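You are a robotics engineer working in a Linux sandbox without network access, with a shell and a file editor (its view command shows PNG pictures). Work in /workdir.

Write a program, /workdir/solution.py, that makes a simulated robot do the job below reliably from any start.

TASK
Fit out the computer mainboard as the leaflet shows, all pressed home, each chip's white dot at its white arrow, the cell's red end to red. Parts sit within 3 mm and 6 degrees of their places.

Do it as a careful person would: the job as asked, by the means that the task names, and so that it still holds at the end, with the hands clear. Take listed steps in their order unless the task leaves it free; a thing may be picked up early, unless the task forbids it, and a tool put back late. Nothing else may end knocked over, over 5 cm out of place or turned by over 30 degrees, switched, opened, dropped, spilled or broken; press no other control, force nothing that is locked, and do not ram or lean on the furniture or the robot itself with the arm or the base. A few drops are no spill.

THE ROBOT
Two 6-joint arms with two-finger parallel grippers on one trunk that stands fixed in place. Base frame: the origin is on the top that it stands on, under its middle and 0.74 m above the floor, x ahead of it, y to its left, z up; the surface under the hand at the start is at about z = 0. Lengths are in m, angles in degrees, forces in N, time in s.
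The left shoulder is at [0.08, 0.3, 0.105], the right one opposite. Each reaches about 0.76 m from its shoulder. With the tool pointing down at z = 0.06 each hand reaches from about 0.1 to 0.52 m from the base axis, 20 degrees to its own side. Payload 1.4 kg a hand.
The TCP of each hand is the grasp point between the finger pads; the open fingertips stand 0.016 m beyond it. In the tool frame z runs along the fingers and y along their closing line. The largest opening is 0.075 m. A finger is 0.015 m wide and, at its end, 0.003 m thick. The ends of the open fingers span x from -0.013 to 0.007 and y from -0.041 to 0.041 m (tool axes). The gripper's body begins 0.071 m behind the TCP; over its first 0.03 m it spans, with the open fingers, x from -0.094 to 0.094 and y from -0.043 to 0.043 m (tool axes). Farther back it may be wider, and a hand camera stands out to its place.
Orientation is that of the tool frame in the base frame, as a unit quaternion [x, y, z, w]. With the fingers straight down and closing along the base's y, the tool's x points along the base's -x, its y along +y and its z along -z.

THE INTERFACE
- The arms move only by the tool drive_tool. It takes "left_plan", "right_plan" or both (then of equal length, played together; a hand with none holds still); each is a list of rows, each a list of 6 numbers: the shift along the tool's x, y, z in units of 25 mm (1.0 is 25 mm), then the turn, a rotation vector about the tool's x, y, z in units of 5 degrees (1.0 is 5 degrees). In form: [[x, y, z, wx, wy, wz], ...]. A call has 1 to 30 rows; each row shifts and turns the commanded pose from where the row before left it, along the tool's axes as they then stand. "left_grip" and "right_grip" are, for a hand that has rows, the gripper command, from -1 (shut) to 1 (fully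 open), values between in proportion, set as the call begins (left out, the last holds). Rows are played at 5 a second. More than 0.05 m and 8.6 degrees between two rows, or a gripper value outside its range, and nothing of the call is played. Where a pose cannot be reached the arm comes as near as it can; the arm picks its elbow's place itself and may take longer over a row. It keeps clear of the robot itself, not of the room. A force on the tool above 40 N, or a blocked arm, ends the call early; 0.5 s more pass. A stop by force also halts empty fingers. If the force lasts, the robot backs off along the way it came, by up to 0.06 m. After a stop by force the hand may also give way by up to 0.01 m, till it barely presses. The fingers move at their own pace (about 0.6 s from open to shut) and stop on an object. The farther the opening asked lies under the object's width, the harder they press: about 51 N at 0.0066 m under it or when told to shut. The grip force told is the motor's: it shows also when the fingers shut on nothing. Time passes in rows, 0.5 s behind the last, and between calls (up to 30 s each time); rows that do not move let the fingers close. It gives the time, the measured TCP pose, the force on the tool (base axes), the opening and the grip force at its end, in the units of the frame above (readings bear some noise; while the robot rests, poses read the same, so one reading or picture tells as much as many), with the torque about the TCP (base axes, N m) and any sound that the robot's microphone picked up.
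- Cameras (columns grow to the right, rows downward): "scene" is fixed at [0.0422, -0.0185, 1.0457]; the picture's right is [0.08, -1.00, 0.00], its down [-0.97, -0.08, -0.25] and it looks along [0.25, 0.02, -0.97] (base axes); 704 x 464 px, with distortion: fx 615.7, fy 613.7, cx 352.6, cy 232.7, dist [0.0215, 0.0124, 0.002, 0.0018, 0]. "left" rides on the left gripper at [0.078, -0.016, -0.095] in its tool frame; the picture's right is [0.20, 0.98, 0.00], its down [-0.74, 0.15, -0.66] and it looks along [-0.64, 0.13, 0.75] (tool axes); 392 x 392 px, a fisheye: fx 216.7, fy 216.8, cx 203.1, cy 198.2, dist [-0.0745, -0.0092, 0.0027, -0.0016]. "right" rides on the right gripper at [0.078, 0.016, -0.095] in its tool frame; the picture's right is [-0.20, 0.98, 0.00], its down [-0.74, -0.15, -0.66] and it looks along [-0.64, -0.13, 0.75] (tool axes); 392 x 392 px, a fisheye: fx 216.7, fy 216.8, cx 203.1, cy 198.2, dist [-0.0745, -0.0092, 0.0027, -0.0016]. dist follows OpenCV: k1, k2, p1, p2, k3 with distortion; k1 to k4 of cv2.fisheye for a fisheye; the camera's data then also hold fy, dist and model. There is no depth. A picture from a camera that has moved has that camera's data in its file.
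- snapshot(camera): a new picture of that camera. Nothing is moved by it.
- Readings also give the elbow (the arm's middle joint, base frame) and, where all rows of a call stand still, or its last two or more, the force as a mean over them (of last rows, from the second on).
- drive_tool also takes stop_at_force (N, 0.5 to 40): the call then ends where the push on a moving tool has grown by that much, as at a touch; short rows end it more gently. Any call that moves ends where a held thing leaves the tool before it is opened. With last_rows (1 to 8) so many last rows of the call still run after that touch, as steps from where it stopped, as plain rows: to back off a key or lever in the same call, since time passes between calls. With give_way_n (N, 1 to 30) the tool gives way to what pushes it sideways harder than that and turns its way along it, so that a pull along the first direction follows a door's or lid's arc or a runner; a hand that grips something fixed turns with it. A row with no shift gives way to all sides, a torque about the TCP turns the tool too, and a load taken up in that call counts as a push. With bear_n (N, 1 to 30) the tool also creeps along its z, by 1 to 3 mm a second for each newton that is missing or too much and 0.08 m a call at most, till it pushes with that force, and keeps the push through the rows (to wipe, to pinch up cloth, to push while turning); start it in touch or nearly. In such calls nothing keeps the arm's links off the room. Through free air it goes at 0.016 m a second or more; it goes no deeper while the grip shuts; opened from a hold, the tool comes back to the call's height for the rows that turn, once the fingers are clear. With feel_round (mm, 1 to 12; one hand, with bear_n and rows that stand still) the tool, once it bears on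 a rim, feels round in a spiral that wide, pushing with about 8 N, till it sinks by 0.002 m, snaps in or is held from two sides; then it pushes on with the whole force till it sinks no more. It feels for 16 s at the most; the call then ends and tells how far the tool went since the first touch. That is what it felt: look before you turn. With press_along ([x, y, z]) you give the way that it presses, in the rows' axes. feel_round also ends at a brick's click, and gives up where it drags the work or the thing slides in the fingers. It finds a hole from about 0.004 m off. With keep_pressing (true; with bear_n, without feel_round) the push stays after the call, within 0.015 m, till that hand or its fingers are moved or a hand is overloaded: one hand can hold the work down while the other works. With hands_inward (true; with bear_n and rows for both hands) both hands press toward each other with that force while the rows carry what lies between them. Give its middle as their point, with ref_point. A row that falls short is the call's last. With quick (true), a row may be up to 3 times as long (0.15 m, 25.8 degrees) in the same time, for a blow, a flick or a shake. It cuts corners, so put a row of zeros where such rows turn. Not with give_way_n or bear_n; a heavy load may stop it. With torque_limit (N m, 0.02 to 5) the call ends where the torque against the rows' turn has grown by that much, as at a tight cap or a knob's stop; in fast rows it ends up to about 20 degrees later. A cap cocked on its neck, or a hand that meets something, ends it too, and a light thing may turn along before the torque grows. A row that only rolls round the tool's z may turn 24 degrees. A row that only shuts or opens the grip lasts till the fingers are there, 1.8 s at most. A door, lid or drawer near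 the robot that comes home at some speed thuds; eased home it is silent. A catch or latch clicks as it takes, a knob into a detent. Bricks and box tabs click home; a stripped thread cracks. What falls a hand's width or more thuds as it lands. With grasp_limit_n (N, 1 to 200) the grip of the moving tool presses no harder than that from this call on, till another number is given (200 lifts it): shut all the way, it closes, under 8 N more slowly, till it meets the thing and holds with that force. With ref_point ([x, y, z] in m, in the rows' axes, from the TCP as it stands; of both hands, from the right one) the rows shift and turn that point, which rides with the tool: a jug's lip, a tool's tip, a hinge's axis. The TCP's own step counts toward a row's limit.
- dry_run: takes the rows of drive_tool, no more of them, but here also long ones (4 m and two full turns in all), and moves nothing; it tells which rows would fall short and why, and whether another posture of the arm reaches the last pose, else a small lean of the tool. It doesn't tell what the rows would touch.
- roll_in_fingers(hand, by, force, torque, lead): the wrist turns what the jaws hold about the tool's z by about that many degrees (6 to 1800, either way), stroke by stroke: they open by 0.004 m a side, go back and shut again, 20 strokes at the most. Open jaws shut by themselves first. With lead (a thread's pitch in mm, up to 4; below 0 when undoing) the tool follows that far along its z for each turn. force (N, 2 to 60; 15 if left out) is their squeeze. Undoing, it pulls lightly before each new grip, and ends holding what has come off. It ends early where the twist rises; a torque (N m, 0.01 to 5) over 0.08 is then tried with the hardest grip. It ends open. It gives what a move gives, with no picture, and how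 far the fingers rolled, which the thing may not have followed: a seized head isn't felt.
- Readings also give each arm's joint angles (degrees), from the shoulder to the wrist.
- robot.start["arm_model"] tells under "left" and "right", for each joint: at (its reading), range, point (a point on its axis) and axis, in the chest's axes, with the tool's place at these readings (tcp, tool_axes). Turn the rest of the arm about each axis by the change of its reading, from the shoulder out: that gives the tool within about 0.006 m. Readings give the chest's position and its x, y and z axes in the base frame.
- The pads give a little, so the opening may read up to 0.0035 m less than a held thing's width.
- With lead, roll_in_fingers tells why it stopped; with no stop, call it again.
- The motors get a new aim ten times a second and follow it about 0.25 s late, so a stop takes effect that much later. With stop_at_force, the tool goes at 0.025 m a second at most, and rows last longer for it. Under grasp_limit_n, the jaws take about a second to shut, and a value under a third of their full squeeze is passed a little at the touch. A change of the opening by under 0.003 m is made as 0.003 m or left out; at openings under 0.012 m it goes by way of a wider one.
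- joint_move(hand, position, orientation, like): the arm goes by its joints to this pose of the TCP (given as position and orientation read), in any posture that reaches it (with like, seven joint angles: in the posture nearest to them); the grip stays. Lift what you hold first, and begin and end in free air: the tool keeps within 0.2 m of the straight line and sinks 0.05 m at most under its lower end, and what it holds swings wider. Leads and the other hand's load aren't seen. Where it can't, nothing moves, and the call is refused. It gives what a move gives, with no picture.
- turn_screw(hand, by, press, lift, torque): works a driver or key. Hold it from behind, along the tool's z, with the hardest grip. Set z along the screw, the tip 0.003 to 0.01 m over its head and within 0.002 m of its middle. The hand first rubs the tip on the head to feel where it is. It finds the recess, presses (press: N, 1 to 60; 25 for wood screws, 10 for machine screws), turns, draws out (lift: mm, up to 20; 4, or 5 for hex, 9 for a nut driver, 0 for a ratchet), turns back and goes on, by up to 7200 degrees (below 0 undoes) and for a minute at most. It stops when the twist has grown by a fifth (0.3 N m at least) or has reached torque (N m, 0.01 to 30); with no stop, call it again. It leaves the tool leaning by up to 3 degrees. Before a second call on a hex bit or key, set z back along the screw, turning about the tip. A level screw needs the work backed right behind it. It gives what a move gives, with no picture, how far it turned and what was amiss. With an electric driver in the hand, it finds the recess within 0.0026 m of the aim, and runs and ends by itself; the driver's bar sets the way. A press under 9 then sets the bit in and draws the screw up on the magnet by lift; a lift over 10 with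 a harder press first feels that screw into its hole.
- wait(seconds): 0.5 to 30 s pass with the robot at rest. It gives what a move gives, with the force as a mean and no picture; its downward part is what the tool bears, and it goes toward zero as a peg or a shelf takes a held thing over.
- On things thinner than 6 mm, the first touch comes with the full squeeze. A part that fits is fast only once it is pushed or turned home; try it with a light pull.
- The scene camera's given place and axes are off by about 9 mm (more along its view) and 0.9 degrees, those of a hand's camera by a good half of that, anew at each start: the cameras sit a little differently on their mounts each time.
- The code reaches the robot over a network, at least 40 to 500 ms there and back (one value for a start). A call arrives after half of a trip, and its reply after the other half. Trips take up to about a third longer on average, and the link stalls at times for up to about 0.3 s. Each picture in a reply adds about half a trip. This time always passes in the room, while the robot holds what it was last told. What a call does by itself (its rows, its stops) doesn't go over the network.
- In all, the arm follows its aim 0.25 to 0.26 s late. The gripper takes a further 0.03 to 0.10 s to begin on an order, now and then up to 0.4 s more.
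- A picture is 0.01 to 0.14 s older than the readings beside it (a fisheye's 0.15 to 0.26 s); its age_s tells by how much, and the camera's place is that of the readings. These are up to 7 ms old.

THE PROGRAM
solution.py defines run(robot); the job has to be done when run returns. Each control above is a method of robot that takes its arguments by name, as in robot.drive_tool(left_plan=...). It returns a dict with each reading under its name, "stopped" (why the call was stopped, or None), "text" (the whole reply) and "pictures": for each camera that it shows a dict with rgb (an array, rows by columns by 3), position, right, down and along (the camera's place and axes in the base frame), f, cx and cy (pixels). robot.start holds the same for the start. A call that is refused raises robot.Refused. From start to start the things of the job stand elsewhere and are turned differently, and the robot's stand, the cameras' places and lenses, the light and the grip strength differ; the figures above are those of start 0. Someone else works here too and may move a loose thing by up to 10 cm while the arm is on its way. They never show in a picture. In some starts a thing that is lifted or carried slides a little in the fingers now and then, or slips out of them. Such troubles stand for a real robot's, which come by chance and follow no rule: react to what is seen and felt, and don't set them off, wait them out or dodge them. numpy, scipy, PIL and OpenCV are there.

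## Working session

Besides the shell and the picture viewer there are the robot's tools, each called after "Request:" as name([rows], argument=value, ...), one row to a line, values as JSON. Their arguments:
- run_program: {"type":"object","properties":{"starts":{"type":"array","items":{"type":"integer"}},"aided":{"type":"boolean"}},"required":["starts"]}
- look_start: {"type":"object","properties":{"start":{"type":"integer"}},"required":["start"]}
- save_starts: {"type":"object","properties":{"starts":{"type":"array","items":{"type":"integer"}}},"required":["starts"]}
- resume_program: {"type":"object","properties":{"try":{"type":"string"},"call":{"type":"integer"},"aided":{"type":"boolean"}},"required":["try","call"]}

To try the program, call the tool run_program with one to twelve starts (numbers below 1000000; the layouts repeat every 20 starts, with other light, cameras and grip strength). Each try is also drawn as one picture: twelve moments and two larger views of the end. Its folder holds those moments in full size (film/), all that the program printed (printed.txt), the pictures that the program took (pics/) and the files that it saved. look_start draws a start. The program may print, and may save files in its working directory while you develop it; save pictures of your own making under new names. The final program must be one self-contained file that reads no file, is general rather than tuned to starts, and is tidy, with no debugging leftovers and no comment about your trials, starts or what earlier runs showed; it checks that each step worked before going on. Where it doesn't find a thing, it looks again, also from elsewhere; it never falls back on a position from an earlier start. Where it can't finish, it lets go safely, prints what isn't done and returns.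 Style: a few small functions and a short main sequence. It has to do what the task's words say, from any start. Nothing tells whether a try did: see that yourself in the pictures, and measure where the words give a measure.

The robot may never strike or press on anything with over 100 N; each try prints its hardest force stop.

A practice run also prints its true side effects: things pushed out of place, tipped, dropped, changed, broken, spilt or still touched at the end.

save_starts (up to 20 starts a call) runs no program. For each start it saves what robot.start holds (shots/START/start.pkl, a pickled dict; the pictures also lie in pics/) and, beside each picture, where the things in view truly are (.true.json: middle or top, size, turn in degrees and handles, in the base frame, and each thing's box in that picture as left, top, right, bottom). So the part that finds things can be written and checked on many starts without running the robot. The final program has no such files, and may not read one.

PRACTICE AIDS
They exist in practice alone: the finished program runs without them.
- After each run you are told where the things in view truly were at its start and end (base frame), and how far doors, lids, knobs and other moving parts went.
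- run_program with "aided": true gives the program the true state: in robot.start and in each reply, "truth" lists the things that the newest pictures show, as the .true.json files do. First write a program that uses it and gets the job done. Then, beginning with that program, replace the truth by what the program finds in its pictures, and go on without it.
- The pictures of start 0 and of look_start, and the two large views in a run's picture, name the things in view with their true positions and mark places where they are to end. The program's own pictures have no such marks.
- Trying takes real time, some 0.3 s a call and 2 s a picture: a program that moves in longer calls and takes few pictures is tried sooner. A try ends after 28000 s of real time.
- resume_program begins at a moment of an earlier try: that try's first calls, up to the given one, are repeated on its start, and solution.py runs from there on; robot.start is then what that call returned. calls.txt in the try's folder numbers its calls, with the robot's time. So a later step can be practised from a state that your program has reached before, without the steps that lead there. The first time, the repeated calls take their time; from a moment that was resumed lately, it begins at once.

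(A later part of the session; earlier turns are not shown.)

```bash
cd /workdir && sed -n 397,480p runs/026_start319/trace.txt | cut -c1-190; echo ...; awk '/===== heat sink/{f=1} f' runs/026_start319/trace.txt | grep -vE "look |settle" | cut -c1-190 | head -70
```

```text
[567 758s] ===== modulator
[567 758s]   travel bare z 89 104 87 lift 2 cpu 0.2
[569 762s]   look 72 r [  94. -386.   88.] corr [-0.4 -0.5  1.  -0.1 -0.1 -0.1] fit 0.88  cpu 0.1
[569 762s]   travel bare z 88 88 85 lift 0 cpu 0.1
[571 766s]   kit (12.6 -12.9 0.0 yaw 6 tilt 0) 0.50
[571 766s]   look 73 r [ 109. -389.   86.] corr [-0.2 -0.2 -0.4 -0.1 -0.   0. ] fit 0.48  cpu 1.2
[571 766s]   travel bare z 86 86 85 lift 0 cpu 0.0
[573 770s]   look 74 r [ 105. -381.   84.] corr [-0.4  0.5 -0.1  0.   0.1  0.1] fit 0.55  cpu 0.1
[573 770s]   lying modulator (97.1 -393.1 15.2 yaw 132 tilt 152) q 0.24 cpu 1.0
[573 770s]   measured q 0.07 0.12/67 (97.4 -389.7 17.2 yaw 142 tilt 163)
[573 770s]   measured q 0.21 0.08/35 (97.1 -392.8 15.0 yaw 133 tilt 152)
[573 770s]   measured q -0.29 0.25/283 (94.5 -386.4 13.6 yaw 143 tilt 7)
[573 770s]   measured q -0.14 0.13/38 (87.5 -395.0 17.6 yaw 137 tilt 90)
[573 770s]   measured q -0.05 0.10/37 (93.4 -395.3 24.9 yaw 130 tilt 178)
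[573 770s]   measured q -0.05 0.05/17 (87.9 -393.7 18.1 yaw 140 tilt 90)
[573 770s]   measured q -0.28 0.24/276 (94.7 -386.1 13.0 yaw 144 tilt 8)
[573 770s]   measured q -0.31 0.24/296 (97.2 -382.6 13.9 yaw 143 tilt 8)
[573 770s]   measured q -0.28 0.24/273 (91.7 -390.5 11.9 yaw 144 tilt 9)
[573 770s]  inspect False 0.24/273 
[573 770s]   travel bare z 84 119 119 lift 0 cpu 0.1
[575 777s]   look 75 r [  84. -381.  118.] corr [-0.4 -0.1 -0.1  0.1 -0.   0.1] fit 0.75  cpu 0.1
[575 777s]   lying modulator (-7.7 -389.7 25.1 yaw -132 tilt 90) q 0.30 cpu 0.4
[575 777s]   travel bare z 118 131 93 lift 2 cpu 0.2
[577 782s]   look 76 r [  -8. -403.   93.] corr [ 0.  -0.6  0.4 -0.  -0.   0. ] fit 0.74  cpu 0.1
[577 782s]   travel bare z 93 94 93 lift 0 cpu 0.2
[579 786s]   look 77 r [   4. -392.   93.] corr [ 0.1 -0.2 -0.1 -0.1 -0.1 -0.2] fit 0.70  cpu 0.1
[579 786s]   travel bare z 93 93 93 lift 0 cpu 0.1
[581 790s]   look 78 r [   1. -381.   92.] corr [-0.1 -0.1 -0.3 -0.1 -0.   0.1] fit 0.58  cpu 0.1
[581 790s]   lying modulator (-14.2 -381.6 25.7 yaw -107 tilt 101) q -0.06 cpu 1.1
[581 790s]   measured q -0.38 0.14/36 (-7.4 -391.3 25.1 yaw -130 tilt 89)
[581 790s]   measured q -0.28 0.26/60 (-10.9 -379.6 26.8 yaw -99 tilt 103)
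[581 790s]   measured q -0.75 0.07/13 (-17.3 -382.4 70.7 yaw -107 tilt 66)
[581 790s]   measured q -0.61 0.16/43 (-13.2 -369.5 71.2 yaw -97 tilt 92)
[581 790s]   measured q -0.50 0.05/10 (-18.0 -377.8 64.9 yaw -120 tilt 112)
[581 790s]   measured q -0.74 0.06/19 (-7.0 -370.9 75.0 yaw -108 tilt 90)
[581 790s]   measured q -0.33 0.29/63 (-10.6 -379.8 26.8 yaw -96 tilt 103)
[581 790s]   measured q -0.31 0.25/54 (-12.6 -379.5 31.0 yaw -102 tilt 102)
[581 790s]   measured q -0.26 0.30/59 (-8.1 -380.1 22.4 yaw -89 tilt 104)
[581 790s]  inspect False 0.30/59 
[581 790s]   lying modulator (98.3 -393.2 14.1 yaw -38 tilt 56) q 0.28 cpu 0.4
[581 790s]   travel bare z 93 93 83 lift 0 cpu 0.1
[583 799s]   look 79 r [  98. -387.   85.] corr [-0.1  0.7  0.2  0.2  0.   0.1] fit 0.90  cpu 0.1
[583 799s]   travel bare z 85 85 82 lift 0 cpu 0.1
[585 803s]   kit (17.4 -29.6 0.0 yaw 5 tilt 0) 0.34
[585 803s]   look 80 r [ 110. -391.   83.] corr [ 0.5 -0.2 -0.2  0.  -0.1 -0.1] fit 0.49  cpu 1.2
[585 803s]   travel bare z 84 84 82 lift 0 cpu 0.0
[587 807s]   look 81 r [ 105. -383.   80.] corr [-0.1 -0.  -0.4 -0.1  0.  -0. ] fit 0.53  cpu 0.1
[587 807s]   lying modulator (96.0 -393.5 15.0 yaw 131 tilt 151) q 0.23 cpu 1.0
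[587 807s]   measured q -0.16 0.31/146 (96.8 -391.1 11.9 yaw -40 tilt 61)
[587 807s]   measured q 0.19 0.08/30 (96.2 -393.0 15.4 yaw 130 tilt 151)
[587 807s]   measured q -0.36 0.11/106 (93.5 -388.6 19.9 yaw 132 tilt 2)
[587 807s]   measured q -0.21 0.21/102 (92.6 -394.7 19.0 yaw 139 tilt 90)
[587 807s]   measured q -0.07 0.04/20 (93.7 -392.1 25.0 yaw 124 tilt 179)
[587 807s]   measured q -0.09 0.02/8 (87.4 -392.7 17.9 yaw 132 tilt 90)
[587 807s]   measured q -0.15 0.38/151 (96.9 -390.9 11.3 yaw -40 tilt 61)
[587 807s]   measured q -0.21 0.34/150 (93.5 -396.1 10.1 yaw -39 tilt 62)
[587 807s]   measured q -0.14 0.32/143 (97.8 -390.2 10.8 yaw -40 tilt 61)
[587 807s]  inspect False 0.32/143 
[587 807s]   travel bare z 81 120 120 lift 0 cpu 0.1
[589 814s]   look 82 r [  90. -371.  117.] corr [-0.2  0.2  0.3  0.2 -0.1  0.1] fit 0.71  cpu 0.1
[589 814s]   lying modulator (0.2 -359.7 72.7 yaw -111 tilt 124) q 0.37 cpu 0.4
[589 814s]   travel bare z 117 141 141 lift 0 cpu 0.1
[591 818s]   look 83 r [   5. -371.  139.] corr [ 0.1 -0.3  0.4 -0.  -0.  -0. ] fit 0.75  cpu 0.1
[591 818s]   travel bare z 139 140 140 lift 0 cpu 0.1
[593 822s]   look 84 r [  11. -362.  140.] corr [ 0.1 -0.1 -0.1 -0.  -0.2 -0. ] fit 0.66  cpu 0.1
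[593 822s]   travel bare z 140 141 141 lift 0 cpu 0.1
[595 825s]   look 85 r [   6. -350.  139.] corr [-0.2 -0.1 -0.2 -0.2 -0.1  0. ] fit 0.54  cpu 0.1
[595 825s]   lying modulator (-7.7 -381.6 67.6 yaw -117 tilt 126) q -0.21 cpu 0.9
[595 825s]   measured q -0.72 0.03/5 (2.0 -359.3 72.6 yaw -111 tilt 124)
[595 825s]   measured q -0.38 0.19/15 (-7.9 -379.6 67.9 yaw -117 tilt 124)
[595 825s]   measured q -0.62 0.07/50 (-6.4 -389.2 66.0 yaw -119 tilt 34)
[595 825s]   measured q -0.58 0.07/26 (-4.0 -370.7 69.6 yaw -124 tilt 90)
[595 825s]   measured q -0.57 0.10/30 (-3.1 -381.4 69.4 yaw -117 tilt 146)
[595 825s]   measured q -0.62 0.12/57 (-3.3 -370.7 73.1 yaw -109 tilt 85)
[595 825s]   measured q -0.59 0.12/18 (-7.8 -378.9 68.0 yaw -117 tilt 123)
[595 825s]   measured q -0.58 0.14/21 (-7.6 -378.8 66.2 yaw -117 tilt 122)
[595 825s]   measured q -0.63 0.12/10 (-6.3 -379.9 70.1 yaw -116 tilt 125)
[595 825s]  inspect False 0.12/10 
[595 825s]   lying modulator (189.2 -486.8 27.2 yaw -70 tilt 138) q 0.18 cpu 0.4
[595 825s]   travel bare z 139 139 119 lift 0 cpu 0.1
[597 832s]   look 86 r [ -21. -375.  118.] corr [-0.2  0.2 -0.1  0.1  0.   0. ] fit 0.70  cpu 0.1
[597 832s]   lying modulator (46.0 -482.6 29.7 yaw 102 tilt 106) q 0.33 cpu 0.4
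[597 832s]   travel bare z 119 119 92 lift 0 cpu 0.1
[599 837s]   look 87 r [  42. -453.   92.] corr [-0.2 -1.6  0.7 -0.1 -0.  -0. ] fit 1.00  cpu 0.0
...
[686 1004s] ===== heat sink
[686 1004s]   travel bare z 119 148 112 lift 0 cpu 0.1
[687 1014s]   travel bare z 119 119 92 lift 0 cpu 0.1
[689 1017s]   travel bare z 91 92 92 lift 0 cpu 0.1
[691 1021s]   travel bare z 92 92 92 lift 0 cpu 0.1
[693 1024s]   lying heat sink (-15.4 -378.6 18.7 yaw 60 tilt 59) q 0.21 cpu 0.5
[693 1024s]   measured q -0.21 0.16/44 (7.6 -364.0 22.1 yaw -129 tilt 66)
[693 1024s]   measured q 0.12 0.32/57 (-21.3 -378.6 19.4 yaw 61 tilt 60)
[693 1024s]   measured q -0.72 0.12/134 (-2.1 -367.2 32.5 yaw 68 tilt 16)
[693 1024s]   measured q -0.03 0.11/33 (-18.5 -384.7 17.6 yaw 61 tilt 89)
[693 1024s]   measured q -0.26 0.22/56 (-18.5 -380.6 18.6 yaw 60 tilt 161)
[693 1024s]   measured q -0.24 0.11/34 (-16.2 -381.6 16.4 yaw 61 tilt 91)
[693 1024s]   measured q 0.11 0.38/75 (-21.7 -378.5 20.1 yaw 61 tilt 60)
[693 1024s]   measured q 0.15 0.27/66 (-17.6 -380.9 18.5 yaw 61 tilt 60)
[693 1024s]   measured q 0.09 0.38/79 (-22.1 -378.4 20.7 yaw 61 tilt 60)
[693 1024s]  inspect False 0.38/79 
[693 1024s]   travel bare z 89 119 119 lift 0 cpu 0.1
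[695 1030s]   lying heat sink (95.3 -394.7 13.1 yaw 124 tilt 171) q 0.59 cpu 0.4
[695 1030s]   travel bare z 120 120 81 lift 0 cpu 0.0
[697 1033s]   travel bare z 81 81 81 lift 0 cpu 0.0
[699 1035s]   travel bare z 82 82 81 lift 0 cpu 0.1
[701 1039s]   lying heat sink (97.2 -398.1 10.6 yaw -37 tilt 21) q 0.76 cpu 0.6
[701 1039s]   measured q 0.39 0.30/59 (96.2 -392.1 13.0 yaw 128 tilt 169)
[701 1039s]   measured q 0.71 0.47/787 (96.6 -398.2 7.4 yaw -42 tilt 16)
[701 1039s]   measured q 0.47 0.62/982 (89.6 -398.4 13.4 yaw -34 tilt 11)
[701 1039s]   measured q 0.36 0.39/100 (94.1 -396.7 10.3 yaw -41 tilt 89)
[701 1039s]   measured q 0.13 0.36/115 (92.3 -395.7 8.4 yaw -41 tilt 179)
[701 1039s]   measured q 0.42 0.34/94 (92.9 -396.4 11.0 yaw -40 tilt 90)
[701 1039s]   measured q 0.47 0.62/966 (89.7 -398.2 13.4 yaw -33 tilt 14)
[701 1039s]   measured q 0.42 0.58/882 (87.6 -401.4 12.4 yaw -33 tilt 14)
[701 1039s]   measured q 0.64 0.71/1070 (92.6 -393.9 14.6 yaw -33 tilt 14)
[701 1039s]  inspect True 0.71/1070 (92.6 -393.9 14.6 yaw -33 tilt 14)
[701 1039s] PLAN heat sink right from (91.4 -395.7 23.4 yaw -33 tilt 14) to (48.0 30.0 51.0 yaw 180 tilt 0) w 19 slant 6/20 yaw 90 tip -9.8 cpu 1.0
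[701 1039s]   travel bare z 79 92 65 lift 2 cpu 0.4
[703 1050s]   recheck [ 0.05  0.06 -0.    0.    0.    0.21] ['0.76/379', '0.20/106'] q [0.42]
[705 1052s]   recheck [-0.02 -0.06  0.    0.    0.    0.11] ['0.64/373', '0.24/93'] q [0.44]
[710 1059s]  picked o 18.0
[710 1059s]   travel load z 60 108 91 lift 2 cpu 0.4
[714 1072s]   in hand [-0.14 -0.11 -0.19  0.   -0.08  0.03] ['0.58/246', '0.59/248', '0.59/250'] o 18.0
[716 1074s]   in hand [ 2.23 -0.11 -0.44  0.06  1.09  0.21] ['0.53/243', '0.59/241', '0.79/246'] o 18.0
[741 1106s]   set_on True n=25 [ 0.58 -0.16  2.84  0.03  0.15  0.07]
[742 1109s]    press [-0.75  0.04  0.63  0.18  0.5  -0.05] F [-4.1 -3.4  7.8] o 18.0
[743 1112s]    press [-1.64 -0.61 -1.28  0.08  0.72  0.09] F [-0.7 -0.7 17.2] o 18.0
[744 1114s]    press [-3.07 -2.3  -4.73 -0.57  1.54  0.08] F [-0.8 -0.9 23.9] o 18.0
[745 1117s]    TEXT stopped in row 8 (right hand): the arm was blocked; the commanded pose is now the measured one
[745 1117s]    press [-0.99  2.81  2.23  1.33  0.98  0.14] F [-3.1 -3.4 27.5] o 18.0
[746 1118s]    press [-0.88  2.5   2.14  1.26  0.9   0.11] F [-0.4 -0.4  2.6] o 18.0
[747 1118s]   in hand [-0.1  -0.02 -0.05  0.06 -0.77  0.28] ['0.68/252', '0.67/251', '0.82/254'] o 18.0
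[749 1120s]   in hand [-0.03  0.01 -0.03  0.02 -0.2   0.04] ['0.73/248', '0.65/248', '0.73/246'] o 18.0
[753 1125s]   in hand [-0.04  0.02 -0.05  0.02 -0.07  0.01] ['0.74/246', '0.74/248', '0.74/246'] o 18.0
[761 1136s]   set_on True n=8 [ 0.43  0.76  3.64  0.17 -0.12  0.03]
[762 1139s]    press [ 0.1   0.41 -0.58 -0.15  0.22 -0.08] F [1.4 1.4 8.2] o 18.0
[763 1142s]    press [ 0.04 -0.38 -2.99 -0.49  0.39 -0.11] F [-2.4 -0.9 15.9] o 18.0
[764 1145s]    TEXT heard: snap
[764 1145s]    press [-1.54 -1.86 -6.4  -0.81  0.73 -0.23] F [-1.3 -0.1 24. ] o 18.0
[765 1148s]    press [ 0.92  0.33 -0.97 -0.22 -0.15 -0.39] F [0.5 0.2 5. ] o 18.0
[767 1150s] ===== parking
[767 1150s] ===== parking
[767 1150s]   travel bare z 68 153 119 lift 6 cpu 1.2
[768 1156s] ===== modulator
[768 1156s]   travel bare z 121 121 87 lift 0 cpu 0.1
[770 1159s]   travel bare z 90 90 85 lift 0 cpu 0.1
[772 1164s]   kit (22.8 -11.8 0.0 yaw 4 tilt 0) 0.46
[772 1164s]   travel bare z 87 87 85 lift 0 cpu 0.0
[774 1168s]   lying modulator (126.1 -386.1 29.8 yaw -45 tilt 124) q -0.88 cpu 1.2
[774 1168s]   measured q -0.85 0.01/3 (96.0 -391.9 16.7 yaw 139 tilt 162)
[774 1168s]   measured q -0.88 0.00/0 (126.1 -386.1 29.8 yaw -45 tilt 124)
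[774 1168s]   measured q -0.91 0.00/0 (146.2 -384.9 33.3 yaw -54 tilt 37)
[774 1168s]   measured q -0.89 0.00/0 (142.4 -383.7 35.1 yaw -40 tilt 90)
[774 1168s]   measured q -0.90 0.01/1 (144.9 -384.5 36.5 yaw -43 tilt 143)
```

```bash
cd /workdir && cat src/c_region.py
```

```text
# ---------------------------------------------------------------- finding things by their colours

WAYS = Rotation.random(300, 0).apply([0, 0, 1])
FACES = poses([(0, 0, 0, *turn, 0) for turn in ((0, 0), (0, 90), (0, -90), (90, 0), (-90, 0), (0, 180))])
COARSE = np.dstack(np.meshgrid(*[np.arange(98) * 4 + 1.5] * 2))


def shades(rgb):
    """Brightness and two hues, on a log scale."""
    return np.log(np.add(rgb, 12.0)) @ HUES


def likeness(seen, colour):
    """How likely the shades are on a face of the colour, be it in light, shadow or glare."""
    own = shades(colour)
    strength, (a, b) = norm(own[1:]), own[1:] / norm(own[1:])
    widths = np.array([0.5 if colour in (METAL, GAPS, CAPS) else 0.35, 0.05 + 0.25 * strength, 0.045 + 0.06 * strength])
    off = (seen - own) @ np.array([[1, 0, 0], [0, a, -b], [0, b, a]]) / widths
    return (1 + (off ** 2).sum(-1) / 6) ** -4.5 / (1000 * widths.prod())


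def backdrop(view, scene):
    """The colours that the known things give the picture, coarsely; not a number where that is unknown."""
    colours = cast(scene + view.hand, view.T[:3, 3], view.rays(COARSE).reshape(-1, 3))[1].reshape(98, 98, 3)
    colours[(colours == HAND).all(2) | ~view.shows(COARSE)] = np.nan
    return colours


def tint_of(view, scene):
    """The camera's colour cast, told by the mat."""
    mat = (backdrop(view, scene) == MAT).all(2)
    return np.median(shades(sample(view.rgb, COARSE)[mat]), 0) - shades(MAT) if mat.sum() > 150 else view.tint


def evidence(view, colours, scene):
    """For each colour a map from 1 (the pixel has it, and the scene doesn't explain that) to -1."""
    seen, behind = shades(cv2.GaussianBlur(view.rgb, (0, 0), 0.7)) - view.tint, backdrop(view, scene)

    def widened(mask, by):
        return cv2.dilate(np.kron(np.uint8(mask), np.ones((4, 4), np.uint8)), np.ones((by, by))) > 0

    usual = np.zeros(seen.shape[:2])
    for colour in np.unique(behind[~np.isnan(behind[..., 0])], axis=0):
        there = widened((behind == colour).all(2), 7)
        usual[there] = np.maximum(usual[there], likeness(seen[there], tuple(colour)))
    maps = []
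    for colour in colours:
        own, floor = likeness(seen, colour), 0.05 * likeness(shades(colour), colour)
        maps.append((own - usual - floor) / (own + usual + 1.5 * floor))
        if colour == GAPS:
            grooves = cv2.morphologyEx(np.float32(seen[..., 0]), cv2.MORPH_BLACKHAT, np.ones((7, 7)))
            maps[-1] = np.clip(cv2.blur(grooves, (5, 5)) / 0.05 - 1.5, -1, maps[-1])
    return np.where(widened(np.isnan(behind[..., 0]), 3), np.nan, maps)


class Looks:
    """Coloured points on a thing's outside, and how much each of them shows in each of the WAYS."""

    def __init__(self, thing, n):
        points, normals, owners, area = thing.skin(n)
        plain = [solid.colour != VAGUE for solid in thing.solids]
        self.points, self.normals, self.owners = (a[np.take(plain, owners)] for a in (points, normals, owners))
        owners = self.owners
        self.colours = sorted({thing.solids[k].colour for k in owners})
        self.paint = np.array([self.colours.index(thing.solids[k].colour) for k in owners])
        self.mirrors = np.array([colour in (METAL, GAPS) for colour in self.colours])[self.paint]
        self.middle, alone = thing.middle, [thing.at(pose())]
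        telling = np.array([2 if colour in (GOLD, YELLOW, RED, BLUE, GAPS) else 1 for colour in self.colours])[self.paint]
        self.shown = np.zeros((len(WAYS), len(owners)), np.float32)
        for shown, way in zip(self.shown, WAYS):
            rays = self.points - 3000 * way
            free = cast(alone, 3000 * way, rays / norm(rays, axis=1, keepdims=True))[0] > norm(rays, axis=1) - 0.3
            shown[:] = np.maximum(self.normals @ way, 0) * free * telling * area

    def score(self, Ts, views, maps):
        """How far the views bear out each of the poses, and how much of the thing they could show."""
        total, area = np.zeros((2, len(Ts)))
        dull = ~self.mirrors | (Ts[:, 2, :3] @ self.normals.T > 0.6)
        for view, values in zip(views, maps):
            local = carry(np.float32(inv(view.T) @ Ts), np.float32(self.points))
            to_eye = np.einsum('ni,nij->nj', view.T[:3, 3] - Ts[:, :3, 3], Ts[:, :3, :3]) - self.middle
            x, y = np.moveaxis(np.clip(view.pixels(local) + 0.5, 0, 391).astype(int), -1, 0)
            found = values[self.paint, y, x]
            weight = self.shown[(to_eye @ WAYS.T).argmax(1)] * dull * ~np.isnan(found) * 150 ** 2 / (local ** 2).sum(2)
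            total, area = total + (weight * np.nan_to_num(found)).sum(1), area + weight.sum(1)
        return total, area

    def quality(self, Ts, views, maps):
        total, area = self.score(Ts, views, maps)
        return total / (area + 30)


def grounded(thing, Ts, ground):
    """The thing's poses, each raised or lowered till it touches the ground."""
    points = carry(Ts, np.vstack([thing.looks.points[:150], thing.corners[:8], thing.corners[ConvexHull(thing.corners).vertices]]))
    lifts = (ground(points) - points[..., 2]).max(-1)
    return poses(lifts[..., None] * np.eye(6)[2]) @ Ts


def search(looks, views, maps, Ts, shake, lay=lambda Ts: Ts):
    """Climb from the trial poses to the best one; `lay` puts poses on the ground. Also tells how well it fits."""
    rng = np.random.default_rng(0)

    def rate(Ts):
        totals = np.concatenate([looks.score(Ts[i:i + 500], views, maps)[0] for i in range(0, len(Ts), 500)])
        return totals, carry(Ts, looks.middle[None])[:, 0]

    Ts = lay(Ts)
    totals, middles = rate(Ts)
    for keep, size in ((60, 1), (50, 0.8), (40, 0.6), (25, 0.5), (15, 0.4), (10, 0.3), (6, 0.2), (3, 0.12), (1, 0.08)):
        best = np.argsort(-totals * 0.985 ** middles[:, 2])[:keep]
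        steps = rng.normal(size=(20 + 200 // keep, len(best), 6)) * shake * size
        steps[0] = 0
        pivots = poses(np.c_[middles[best], np.zeros((len(best), 3))])
        Ts = lay((about(pivots, steps) @ Ts[best]).reshape(-1, 4, 4))
        totals, middles = rate(Ts)
        heirs = (totals * 0.96 ** middles[:, 2]).reshape(-1, len(best)).argmax(0) * len(best) + np.arange(len(best))
        Ts, totals, middles = Ts[heirs], totals[heirs], middles[heirs]
    return Ts[0], looks.quality(Ts, views, maps)[0]


def lying(thing, views, scene, centre, radius):
    """The likeliest pose of a thing that lies any way up within the radius of the centre, and how well that fits."""
    rng, n, looks = np.random.default_rng(0), 6000, thing.looks
    ground, maps = skyline(scene), [evidence(view, looks.colours, scene) for view in views]
    places = np.array([(*(centre[:2] + d), 0) for d in product(np.arange(-radius, radius + 1, 3.0), repeat=2)])
    places[:, 2] = ground(places) + np.ptp(thing.corners, axis=0).min() / 2
    signs = np.zeros(len(places))
    for view, values in zip(views, maps):
        x, y = np.clip(view.project(places), 0, 391).astype(int).T
        signs += cv2.blur(np.nan_to_num(values).max(0), (7, 7))[y, x]
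    odds = np.maximum(signs, 0) ** 2 * (places[:, 2] < 70) + 1e-6
    places = places[rng.choice(len(places), n, p=odds / odds.sum())]
    tilts = np.c_[np.zeros((n, 3)), rng.normal(size=(n, 2)) * rng.choice([1, 10, 22], (n, 1)), np.zeros(n)]
    Ts = (poses(np.c_[places, np.zeros((n, 2)), rng.uniform(-180, 180, n)]) @ poses(tilts)
          @ FACES[rng.choice(6, n, p=[0.4, 0.15, 0.15, 0.05, 0.05, 0.2])] @ pose(*-looks.middle))
    return search(looks, views, maps, Ts, [3, 3, 0, 7, 7, 8], lambda Ts: grounded(thing, Ts, ground))


def rolled_flat(thing, T, views, scene):
    """A thing's likeliest poses near T, one on each of its four long faces."""
    ground, maps = skyline(scene), [evidence(view, thing.looks.colours, scene) for view in views]
    rolls = np.outer(np.degrees(np.arctan2(T[2, 0], T[2, 2])) + [0, 90, 180, 270], np.eye(6)[4])
    return [search(thing.looks, views, maps, rolled[None], [4, 4, 0, 0, 0, 4], lambda Ts: grounded(thing, Ts, ground))[0]
            for rolled in T @ about(pose(*thing.middle), rolls)]


KIT = Looks(Thing(board_shape() + bench_shape()[1:]), 2500)


def find_kit(views, centre, radius, turn=0):
    """The pose of the mat with the board on it, within the radius of the centre and about that turn, and how well it fits."""
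    maps = [evidence(view, KIT.colours, [Thing(bench_shape()[:1], pose())]) for view in views]
    shifts, yaws = range(-radius, radius + 1, 20), range(-turn, turn + 1, 8)
    Ts = poses([(centre[0] + x, centre[1] + y, 0, 0, 0, yaw) for x, y, yaw in product(shifts, shifts, yaws)])
    return search(KIT, views, maps, Ts, [10, 10, 0, 0, 0, 1.5])


def dot_lead(chip, views):
    """How much more a chip's +y end than its other end shows a light dot and a dark notch, in percent."""
    length, marks = chip.high[0, 1], {1: [], -1: []}
    for view, end in product(views, marks):
        points = carry(chip.T, np.array([(x, end * (length - y), 0) for y in (5.7, 4.9, 4.1, 2, 1.5, 1)
                                         for x in (-0.6, 0, 0.6, -3.8, -3, 3, 3.8)]))
        pixels, distance = view.project(points), norm(points[0] - view.T[:3, 3])
        if distance < 210 and view.shows(pixels).all() and cast(view.hand, view.T[:3, 3], view.rays(pixels))[0].min() > distance:
            light = 100 * shades(sample(view.rgb, pixels.reshape(6, 7, 2), cv2.INTER_CUBIC).clip(0))[..., 0]
            excess = light[:, :3].mean(1) - light[:, 3:].mean(1)
            marks[end].append(excess[:3].mean() - excess[3:].mean())
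    return sum(end * sum(found) / (len(found) + 0.5) for end, found in marks.items())
```

```bash
cd /workdir && cat dev/tloose.py; echo -----; cat dev/lib.py; echo -----; cat dev/rec.py; echo ----; sed -n 70,140p dev/wrap.py | cut -c1-220; ls -d runs/0{18,19,20,22,23,24,26}_* | wc -l
```

```text
exec(open('/workdir/dev/lib.py').read())
REST={'processor':(30,232,0),'video chip':(-40,320,0),'clock crystal':(-110,320,0),'system chip':(-40,232,0),'letters chip':(30,320,0),'sound chip':(100,232,0),'right port chip':(100,320,0),'left port chip':(-110,232,180)}
def scene_at(dy):
    scene=[Thing(board_shape(),pose()),Thing(bench_shape(),pose())]
    for i in range(4): scene.append(Thing(memory_shape(),pose(-1-39.08*i,-255.7,14,ry=-3.57)@pose(z=21)))
    scene+=[Thing(cell_shape(),pose(114.7,-235.5,26.9)),Thing(fuse_shape(),pose(118.3,-320.9,27.3))]
    for t in scene: t.T=pose(y=dy)@t.T
    return scene+[Thing(room_shape(),pose())]
TH={'modulator can':Thing(modulator_shape()),'heat sink':Thing(sink_shape())}; LK={n:Looks(t,400) for n,t in TH.items()}
AV=all_views(); ims=[]
for run,st in (('007_start3',3),('007_start7',7),('',0),('',14),('',18)):
    scene=scene_at({7:54,3:4}.get(st,0))
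    for n,th in TH.items():
        t=[t for t in truth(st) if t['name']==n][0]; c=np.array(t['centre'])*1000-kit_of(st)
        if n[0]=='m' and st==7: c[1]+=54
        V=[v for v in load_views(run)['right'] if v.tag==n] if run else best_views([v for v in AV if v.start==st and v.side=='right'],c,3)
        if not V: continue
        for v in V: v.tint=tint_of(v,scene)
        for W in (V[:1],V[-1:],V[:3]):
            t0=time.time(); T,q=lying(th,LK[n],W,scene,c+[30,20,0],120); th.T=T
            piv=T@pose(*LK[n].middle); off,_,fit,cnt=align(W,[th],scene+[th],piv,spread_of(2,2,2,3,3,3)); th.T=piv@poses(off)@inv(piv)@T
            print(st,n,len(W),'q %.2f'%q,(carry(th.T,LK[n].middle[None])[0]-c).round(),'yaw %.0f/%.0f tilt %.0f/%.0f'%(np.degrees(np.arctan2(-th.T[1,1],-th.T[0,1])),t['yaw'],np.degrees(np.arccos(th.T[2,2])),t['tilt']),'fit %.2f %d'%(fit,cnt),off,'%.1fs'%(time.time()-t0))
            ims.append(zoom(W[0],c,42,220,things=[th],label='%d %d q%.2f'%(st,len(W),q)))
        scene.append(Thing(th.solids,th.T))
cv2.imwrite('tmp/m.png',grid(ims,6))
-----
import sys,pickle,json,glob,copy,time
def _load(*names):
    for n in names: exec(compile(open('/workdir/src/%s.py'%n).read(),n,'exec'),globals())
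_load('a_geom','c_vision')
np.set_printoptions(precision=2,suppress=True,linewidth=180)
def cam_pose(p):
    T=np.eye(4); T[:3,:3]=Rotation.from_matrix(np.array([p['right'],p['down'],p['along']]).T).as_matrix(); T[:3,3]=np.array(p['position'])*1000; return T
def tool_pose(r,side):
    T=np.eye(4); T[:3,:3]=Rotation.from_quat(r[side+'_orientation']).as_matrix(); T[:3,3]=np.array(r[side+'_position'])*1000; return T
def show(view,gamma=0.7): return (255*(np.clip(view.rgb[...,::-1],0,255)/255.)**gamma).astype(np.uint8)
def draw(view,targets,scene,sc=3,crop=None,gamma=0.7):
    im=cv2.resize(show(view,gamma),None,fx=sc,fy=sc,interpolation=cv2.INTER_CUBIC)
    P,uv,n,dc=outline(view,targets,scene)
    if len(P):
        d,s=measure(view,uv,n,dc,2)
        for a,e,q in zip(uv,d,s): cv2.circle(im,tuple(int(z) for z in ((a+0.5)*sc-0.5).round()),1,(0,255,255) if abs(e)<0.7 and q>3 else (0,0,255),-1)
    if crop: x,y,w,h=crop; im=im[int(y*sc):int((y+h)*sc),int(x*sc):int((x+w)*sc)]
    return im
def sheet(rows):
    n=max(len(r) for r in rows); return np.vstack([np.hstack(r+[np.zeros_like(rows[0][0])]*(n-len(r))) for r in rows])
def grid(ims,n): return sheet([ims[i:i+n] for i in range(0,len(ims),n)])
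def zoom(v,P,half,n=300,gamma=0.7,up=(0,0,1),things=(),label=None):
    P=np.array(P,float); t=v.T[:3,3]; d=P-t; L=norm(d); d/=L
    r=np.cross(d,up)
    if norm(r)<0.2: r=np.cross(d,[1,0,0])
    r/=norm(r); w=np.cross(d,r)
    g=np.linspace(-half,half,n); W=P+g[None,:,None]*r+g[:,None,None]*w
    im=sample(show(v,gamma),v.project(W.reshape(-1,3)).reshape(n,n,2),cv2.INTER_LANCZOS4)
    for th in things:
        Q=carry(th.T,th.samples[:,:3])-t; ray=Q/norm(Q,axis=1)[:,None]; vis=cast(list(things)+v.hand,t,ray)[0]>norm(Q,axis=1)-1
        s=L/(Q@d); x=(Q@r*s+half)/(2*half)*(n-1); y=(Q@w*s+half)/(2*half)*(n-1)
        for a,b,k in zip(x[vis],y[vis],s[vis]):
            if k>0 and 0<=a<n-2 and 0<=b<n-2: im[int(round(b)):int(round(b))+2,int(round(a)):int(round(a))+2]=(255,0,255)
    cv2.putText(im,label or '%.0f %.0f %.0f'%tuple(t-P),(2,12),0,.4,(0,255,255),1)
    return im
def best_views(B,P,k,minang=14):
    c=[]; P=np.array(P,float)
    for v in B:
        uv=v.project(P[None]); Q=P-v.T[:3,3]
        if not v.shows(uv)[0] or norm(uv-v.centre)>175: continue
        if (cast(v.hand,v.T[:3,3],v.rays(uv+np.array([[0,0],[12,0],[-12,0],[0,12],[0,-12]])))[0]<norm(Q)).any(): continue
        c.append((norm(Q)*getattr(v,'dull',1),v))
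    c.sort(key=lambda a:a[0]); out=[]
    for _,v in c:
        d=v.T[:3,3]-P; d/=norm(d)
        if all(d@e<np.cos(np.radians(minang)) for e,_ in out): out.append((d,v))
    return [v for _,v in out[:k]]
def shapefit(groups,build,p,free,reaches=(4,3,3,2,2,2,2,2),prior=3.0):
    """groups: dicts(views, scene, pivot, spread, X); build(p,view,g)->targets (Things) before the group's motion X."""
    for reach in reaches:
        H=np.eye(len(free))/prior**2; b=np.zeros(len(free)); keep=[]; res=[]
        for g in groups:
            g.setdefault('x',np.zeros(6)); JP=[];JC=[];D=[];S=[]
            for v in g['views']:
                X=g['pivot']@poses(g['x'])@inv(g['pivot'])
                tg=build(p,v,g)
                for t in tg: t.T=X@t.T
                P,uv,n,dc=outline(v,tg,g['scene']+tg)
                if len(P)<3: continue
                d,s=measure(v,uv,n,dc,reach)
                allP=np.vstack([carry(t.T,t.samples[:,:3]) for t in tg])
                from scipy.spatial import cKDTree
                idx=cKDTree(allP).query(P)[1]
                if '_W' not in p or p['_W'][0]!=(id(g),id(v),reach,str(p.get('_it'))):pass
                Wt=[]
                for t in tg:
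                    for so in t.solids: Wt.append(edge_weights(so))
                cols=[]
                for k in free:
                    q=dict(p); q[k]+=0.01; t2=build(q,v,g); j=0; out=[]
                    for t in t2:
                        for so in t.solids: out.append(carry(X@t.T,Wt[j]@so.corners)); j+=1
                    cols.append(((v.project(np.vstack(out)[idx])-uv)*n).sum(1)/0.01)
                JP.append(np.array(cols).T); D.append(d); S.append(s)
                JC.append(((v.project(carry(g['pivot']@poses(g['x']+0.01*np.eye(6))@inv(g['pivot'])@inv(X),P))-uv)*n).sum(2).T/0.01)
            if not D: continue
            Jp,Jc,d,s=np.vstack(JP),np.vstack(JC),np.concatenate(D),np.concatenate(S)
            w=np.clip(s/12,0,1)**2/(1+(d/(0.25*reach))**2)**2; res.append(abs(d)[s>3])
            Pi=inv(g['spread']); A=inv(Jc.T@(Jc*w[:,None])+Pi); Cc=Jc.T@(Jp*w[:,None]); bc=Jc.T@(w*d)-Pi@g['x']
            H+=Jp.T@(Jp*w[:,None])-Cc.T@A@Cc; b+=Jp.T@(w*d)-Cc.T@A@bc; keep.append((g,A,Cc,bc))
        x=np.linalg.solve(H,b)
        for k,dx in zip(free,x): p[k]+=dx
        for g,A,Cc,bc in keep: g['x']=g['x']+A@(bc-Cc@x)
    res=np.concatenate(res); sd=np.sqrt(np.diag(inv(H)))*0.5
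    print('median %.3f n %d'%(np.median(res),len(res))); print(', '.join('%s=%.2f%s'%(k,p[k],'(%.1f)'%e if e>0.15 else '') for k,e in zip(free,sd)))
def edge_weights(so):
    if not hasattr(so,'_W'):
        W=np.zeros((len(so.samples),len(so.corners)))
        for r,s in zip(W,so.samples):
            rel=so.corners-s[:3]; t=rel@s[3:]; on=np.flatnonzero(norm(rel-t[:,None]*s[3:],axis=1)<1e-4)
            i,j=on[t[on].argmin()],on[t[on].argmax()]; r[i]=t[j]/(t[j]-t[i]); r[j]=1-r[i]
        so._W=W
    return so._W
_load('b_model','c_region','d_arm')
OFF={1:(-50,50),2:(0,-100),5:(0,-100),10:(0,50),12:(0,50),13:(-50,-100),17:(-50,0)}
def kit_of(st): return np.array([363.,26,0])+np.r_[OFF.get(st%20,(0,0)),0]
def unpack(d):
    v=View.__new__(View); v.rgb=d['rgb'].astype(np.float32); v.T=d['T']; v.focal,v.centre,v.bend=d['f'],d['c'],d['bend']; v.hand=hand_at(d['tool'],d['open']); v.open=d['open']; v.tint=np.zeros(3); v.tool=d['tool']; v.tag=d['tag']; v.fit=d['fit']; v.count=d['count']; return v
def load_views(run):
    LOG,ex=pickle.load(open('/workdir/runs/%s/log.pkl'%run,'rb'))
    return {k:[unpack(d) for d in ex[k]] for k in ('left','right')}
def all_views():
    out=[]
    for run in ('003_start0','004_start14','004_start18','005_start14'):
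        for side,ds in pickle.load(open('/workdir/tmp/%s.pkl'%run,'rb')).items():
            last=[]
            for d in ds:
                v=unpack(d); v.run=run; v.side=side; v.start=int(run.split('start')[1]); v.dull=1 if (v.start,side) in ((0,'left'),(14,'right'),(18,'right'),(18,'left')) else 1.2
                if any(abs(step(v.T,T)).max()<7 for T in last): continue
                last.append(v.T); out.append(v)
    return out
def truth(start):
    T=json.load(open('/workdir/shots/%d/pics/000_scene.true.json'%start))['things']
    for c in ('left','right'): T+=json.load(open('/workdir/shots/%d/pics/000_%s.true.json'%(start,c)))['things']
    return T
def plot(series,w=420,h=300,xr=None,yr=None,label=''):
    """series: list of (x,y,colour)."""
    im=np.full((h,w,3),255,np.uint8); X=np.concatenate([s[0] for s in series]); Y=np.concatenate([s[1] for s in series])
    xr=xr or (X.min(),X.max()); yr=yr or (Y.min(),Y.max())
    fx=lambda x:int(30+(x-xr[0])/(xr[1]-xr[0])*(w-40)); fy=lambda y:int(h-20-(y-yr[0])/(yr[1]-yr[0])*(h-35))
    for r,f,hor in ((xr,fx,0),(yr,fy,1)):
        st=10**np.floor(np.log10((r[1]-r[0])/3)); st*= 5 if (r[1]-r[0])/st>20 else 2 if (r[1]-r[0])/st>9 else 1
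        for t in np.arange(np.ceil(r[0]/st),r[1]/st+1e-9)*st:
            c=(120,120,120) if abs(t)<1e-9 else (225,225,225)
            if hor: cv2.line(im,(30,f(t)),(w,f(t)),c); cv2.putText(im,'%g'%round(t,4),(0,f(t)+4),0,.35,(0,0,0))
            else: cv2.line(im,(f(t),0),(f(t),h-20),c); cv2.putText(im,'%g'%round(t,4),(f(t)-8,h-6),0,.35,(0,0,0))
    for x,y,c in series:
        for a,b in zip(x,y):
            if xr[0]<=a<=xr[1] and yr[0]<=b<=yr[1]: cv2.circle(im,(fx(a),fy(b)),2,c,-1)
    cv2.putText(im,label,(35,12),0,.45,(0,0,200)); return im
COL=[(200,0,0),(0,150,0),(0,0,220),(0,160,200),(180,0,180),(90,90,90),(200,160,0),(0,0,0)]
-----
import pickle, time
np.set_printoptions(precision=2, suppress=True, linewidth=180)
LOG=[]
class Rec:
    def __init__(s,robot): s.robot=robot; s.start=robot.start; s.Refused=robot.Refused
    def __getattr__(s,name):
        def call(**kw):
            r=getattr(s.robot,name)(**kw); LOG.append((name,kw,r)); return r
        return call
def dump(**extra):
    pickle.dump((LOG,extra),open('log.pkl','wb'))
def packed(views):
    return [dict(rgb=v.rgb.astype(np.uint8),T=v.T,tool=v.hand[2].T,open=2*norm(v.hand[1].T[:3,3]-v.hand[2].T[:3,3]),fit=getattr(v,'fit',0),count=getattr(v,'count',0),tag=getattr(v,'tag',''),f=v.focal,c=v.centre,bend=v.bend) for v in views]
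def extra_text(r):
    return ' | '.join(l for l in r['text'].split('\n') if not l.startswith(('time','left_','right_','chest','left joints','right joints')))
----
def _(old, *a, **k):
    r = old(*a, **k); STATE.setdefault('al', []).append('%.2f/%d' % r[2:]); return r
@hook(None, 'recheck')
def _(old, arm, part, planned):
    T = part.T
    try: old(arm, part, planned)
    finally: say('  recheck', world_miss(T, part.last), STATE['al'][-2:], 'q', STATE.get('q'))
@hook(None, 'quality_of')
def _(old, part, Ts, *a):
    r = STATE['q'] = old(part, Ts, *a)
    if len(Ts) > 1 or (part.spread is None and len(a[0]) == 1): say('  quality', part.name, r)
    return r
@hook(None, 'lying')
def _(old, part, *a):
    t = time.process_time(); r = old(part, *a); say('  lying', part.name, brief(r[0] @ pose(*part.middle)), 'q %.2f cpu %.1f' % (r[1], time.process_time() - t)); return r
@hook(None, 'inspect')
def _(old, scene, part, T):
    r = old(scene, part, T); say(' inspect', r, STATE['al'][-1], brief(part.T @ pose(*part.middle)) if r else ''); return r
@hook(None, 'dot_lead')
def _(old, chip, views):
    r = old(chip, views)
    if abs(r) < 30: say('  dot', chip.name, '%.1f' % r)
    return r
@hook(None, 'find_kit')
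def _(old, *a):
    r = old(*a); say('  kit', brief(r[0]), '%.2f' % r[1]); return r
@hook(None, 'plan')
def _(old, arms, part):
    t = time.process_time(); r = old(arms, part)
    if r is None: say('TROUBLE no plan', brief(part.T)); print(part.name, 'no plan', len(LOG)); return r
    arm, g, T = r
    say('PLAN', part.name, arm.side, 'from', brief(part.T), 'to', brief(T), 'w %.0f slant %.0f/%.0f yaw %.0f tip %.1f cpu %.1f' % (g.width, slant(part.T @ g.T), slant(T @ g.T), np.degrees(np.arctan2(-(T @ g.T)[0, 1], (T 
@hook(None, 'find_leaflet')
def _(old, scene, views):
    old(scene, views); say(' leaflet', STATE['al'][-1], brief(scene.fixed[-1].T))
@hook(None, 'pick')
def _(old, arm, part, grip):
    try:
        r = old(arm, part, grip)
        if not r: say('TROUBLE missed'); print(part.name, 'missed', len(LOG))
        return r
    finally: say(' picked o %.1f' % arm.opening)
@hook(Arm, 'travel')
def _(old, arm, goal, opening=None):
    drive, t = arm.drive, time.process_time()
    def spy(*stops, **k):
        zs = [arm.model(j, arm.errors)[2, 3] for j in (arm.joints, *stops)]
        say('  travel', 'load' if arm.part else 'bare', 'z %.0f %.0f %.0f' % (zs[0], max(zs), zs[-1]), 'lift %.0f' % (arm.unfolded(goal) - stops[-2])[1], 'cpu %.1f' % (time.process_time() - t))
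        del arm.drive; drive(*stops, **k)
    arm.drive = spy; old(arm, goal, opening)
@hook(None, 'find_popped')
def _(old, scene):
    old(scene); print('find_popped', len(LOG), [p.name for p in scene.parts if not p.done], 'shaken', scene.shaken)
@hook(None, 'attempt')
def _(old, subject, action, *a):
    STATE['tag'] = subject; say('=====', subject)
    def inner(*b):
        try: action(*b)
        except Trouble as e: say('TROUBLE', e); raise type(e)('%s [%d]' % (e, len(LOG)))
    return old(subject, inner, *a)
@hook(None, 'run')
def _(old, robot):
    try: old(Rec(robot))
    except Exception: print(traceback.format_exc()[-1500:])
    finally:
        print('calls', len(LOG), 'looks', len(VIEWS), 'time %.0f cpu %.0f' % (STATE['t'], time.process_time()), 'dry', STATE.get('dry', 0))
        pickle.dump((LOG, VIEWS), open('log.pkl', 'wb'))
63
```

```bash
cd /workdir && cat dev/replay.py | head -40; for d in runs/0{18,19,20,22,23,24,26}_*; do echo "$(basename $d) $(grep -m2 ' lying ' $d/trace.txt | sed -E 's/.*lying (modulator|heat sink) \(([^ ]+) ([^ ]+) .*q ([^ ]+).*/\2 \3 q\4 |/' | tr '\n' ' ') nFalse $(grep -c 'inspect False' $d/trace.txt)"; done
```

```text
exec(open('/workdir/dev/lib.py').read())
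REST={'processor':(30,232,0),'video chip':(-40,320,0),'clock crystal':(-110,320,0),'system chip':(-40,232,0),'letters chip':(30,320,0),'sound chip':(100,232,0),'right port chip':(100,320,0),'left port chip':(-110,232,180)}
class Stub: pass
out={}
for run in sys.argv[1:]:
    rb=Stub(); rb.start=pickle.load(open('shots/%s/start.pkl'%run.split('start')[1],'rb'))
    chips={n:Thing(chip_shape(*c[2:]),pose(*REST[n][:2],28,rz=REST[n][2])) for n,c in CHIPS.items()}
    scene=[Thing(board_shape(),pose()),Thing(bench_shape(),pose())]+list(chips.values())
    L=pickle.load(open(f'runs/{run}/log.pkl','rb'))
    for side in ('left','right'):
        A=Arm(rb,side,scene); A.stand=pose(-363,-26); A.note(rb.start)
        v=View(rb.start['pictures'][side],A.T@A.mount,hand_at(A.T,A.opening)); A.fit_fingers([v])
        items=[]
        for e in L:
            if e['kind']=='move': A.note(e['r'])
            elif side in e['r']['pictures']: items.append((A.reply,A.play,e['r']['pictures'][side]))
        # board views first
        order=sorted(items,key=lambda it:abs(it[0][side+'_position'][1]-0.03))
        vs=[]
        for rep,play,pic in order:
            A.note(rep); A.play=play; T=A.model(A.errors); v=A.look(View(pic,A.T@A.mount,hand_at(A.T,A.opening)))
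            vs.append(dict(rgb=v.rgb.astype(np.uint8),T=v.T,tool=A.T,open=A.opening,fit=v.fit,count=v.count,tag='',f=v.focal,c=v.centre,bend=v.bend))
        print(run,side,np.round([v['fit'] for v in vs],2)); out[side]=vs
    pickle.dump(out,open('tmp/%s.pkl'%run,'wb'))
018_start102 -73.2 -361.5 q0.58 | 33.3 -380.9 q0.48 |  nFalse 0
018_start110 29.4 -349.1 q0.57 | -167.0 -227.2 q0.74 |  nFalse 0
018_start113 -13.9 -383.2 q0.62 | 41.8 -281.8 q0.44 |  nFalse 0
018_start83 87.0 -426.8 q0.54 | -99.4 -348.4 q0.65 |  nFalse 0
018_start85 -5.8 -365.3 q0.58 | -179.3 -336.4 q0.82 |  nFalse 1
018_start87 -100.6 -348.5 q0.60 | 162.3 -322.5 q0.67 |  nFalse 1
018_start88 41.0 -301.2 q0.58 | -82.7 -390.4 q0.65 |  nFalse 0
018_start89 38.5 -279.7 q0.51 | -148.6 -87.6 q0.65 |  nFalse 0
018_start91 162.6 -279.1 q0.48 | -32.4 -343.4 q0.62 |  nFalse 0
018_start92 -175.4 -130.3 q0.62 | -4.3 -379.5 q0.39 |  nFalse 0
018_start95 -27.3 -399.9 q0.62 | 166.1 -278.6 q0.54 |  nFalse 0
018_start99 -4.6 -376.5 q0.21 | 93.9 -396.6 q0.39 |  nFalse 0
019_start120 30.0 -372.5 q0.48 | -169.3 -258.6 q0.71 |  nFalse 3
019_start121 29.5 -342.7 q0.56 | 162.1 -265.1 q0.37 |  nFalse 1
019_start122 -73.7 -361.9 q0.59 | 31.6 -377.2 q0.59 |  nFalse 0
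019_start125 -5.8 -365.2 q0.62 | -178.9 -336.4 q0.83 |  nFalse 0
019_start129 38.5 -279.9 q0.47 | -148.1 -88.9 q0.48 |  nFalse 0
019_start130 29.7 -349.0 q0.57 | -169.3 -221.2 q0.73 |  nFalse 0
019_start131 161.5 -279.9 q0.45 | -31.8 -343.1 q0.57 |  nFalse 0
019_start132 -175.0 -130.8 q0.64 | -3.6 -378.8 q0.46 |  nFalse 0
019_start133 -14.0 -383.2 q0.61 | 42.1 -281.9 q0.50 |  nFalse 15
019_start137 36.7 -390.9 q0.57 | 53.7 -239.5 q0.44 |  nFalse 0
019_start85 -6.2 -365.4 q0.57 | -178.2 -336.6 q0.82 |  nFalse 0
019_start91 157.9 -279.4 q0.42 | -33.1 -344.4 q0.61 |  nFalse 0
020_start133 -14.2 -383.1 q0.61 | 43.9 -282.6 q0.50 |  nFalse 0
020_start141 30.1 -342.5 q0.56 | 164.9 -269.1 q0.46 |  nFalse 0
020_start142 -72.8 -361.8 q0.58 | 30.6 -376.0 q0.55 |  nFalse 0
020_start144 -51.8 -352.2 q0.55 | 29.7 -278.0 q0.45 |  nFalse 0
020_start145 -6.0 -365.0 q0.59 | -178.5 -335.9 q0.77 |  nFalse 0
020_start146 143.2 -384.6 q0.55 | -73.9 -366.3 q0.50 |  nFalse 0
020_start148 41.5 -301.0 q0.54 | -83.8 -389.7 q0.67 |  nFalse 0
020_start150 29.2 -348.9 q0.58 | -167.0 -226.8 q0.75 |  nFalse 0
020_start153 -15.5 -384.1 q0.56 | 42.7 -282.6 q0.58 |  nFalse 0
020_start157 37.2 -390.2 q0.57 | 53.6 -239.7 q0.39 |  nFalse 0
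020_start159 -1.1 -375.1 q0.29 | 100.4 -394.2 q0.57 |  nFalse 0
020_start85 -5.5 -365.5 q0.56 | -179.4 -335.5 q0.82 |  nFalse 0
022_start203 87.0 -427.2 q0.53 | -100.0 -351.7 q0.67 |  nFalse 0
022_start205 -5.9 -365.2 q0.57 | -179.3 -336.4 q0.82 |  nFalse 0
022_start212 -175.6 -131.0 q0.64 | -5.5 -384.6 q0.50 |  nFalse 0
022_start213 -13.8 -383.0 q0.62 | 42.7 -281.8 q0.53 |  nFalse 1
022_start214 -17.3 -375.9 q0.62 | -110.1 -333.6 q0.62 |  nFalse 0
022_start215 -27.6 -400.0 q0.59 | 166.8 -275.3 q0.57 |  nFalse 0
022_start216 -84.7 -350.4 q0.57 | 143.4 -383.6 q0.54 |  nFalse 0
022_start217 37.5 -390.2 q0.58 | 54.6 -239.8 q0.47 |  nFalse 0
022_start218 -59.1 -343.6 q0.56 | 152.7 -385.2 q0.49 |  nFalse 0
022_start219 2.3 -378.4 q0.24 | 96.5 -398.4 q0.51 |  nFalse 0
022_start222 -73.0 -361.4 q0.57 | 31.8 -380.0 q0.53 |  nFalse 0
022_start225 -6.0 -364.2 q0.59 | -176.5 -336.8 q0.72 |  nFalse 0
023_start120 30.0 -371.8 q0.50 | -168.8 -258.3 q0.71 |  nFalse 3
023_start121 30.1 -342.3 q0.56 | 154.3 -265.0 q0.48 |  nFalse 0
023_start137 37.0 -390.3 q0.56 | 54.1 -239.0 q0.46 |  nFalse 1
023_start226 141.9 -382.7 q0.53 | -80.2 -366.3 q0.63 |  nFalse 0
023_start227 -100.6 -348.8 q0.57 | 164.1 -327.8 q0.66 |  nFalse 0
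023_start228 40.7 -300.7 q0.58 | -81.0 -390.4 q0.70 |  nFalse 1
024_start241 30.3 -342.4 q0.55 | 155.9 -264.0 q0.42 |  nFalse 0
024_start242 -72.7 -361.7 q0.58 | 30.0 -374.8 q0.63 |  nFalse 0
024_start245 -5.6 -364.9 q0.60 | -178.4 -336.5 q0.75 |  nFalse 0
024_start250 29.1 -348.6 q0.59 | -169.6 -222.8 q0.70 |  nFalse 0
024_start252 -176.1 -130.3 q0.61 | -5.8 -376.5 q0.58 |  nFalse 0
024_start253 -14.1 -382.9 q0.58 | 41.3 -281.1 q0.37 |  nFalse 0
024_start257 36.3 -390.2 q0.56 | 55.3 -239.6 q0.41 |  nFalse 0
024_start277 37.4 -389.9 q0.57 | 54.0 -240.7 q0.48 |  nFalse 1
026_start319 97.3 -390.6 q0.22 | 8.6 -366.5 q0.25 |  nFalse 15
```

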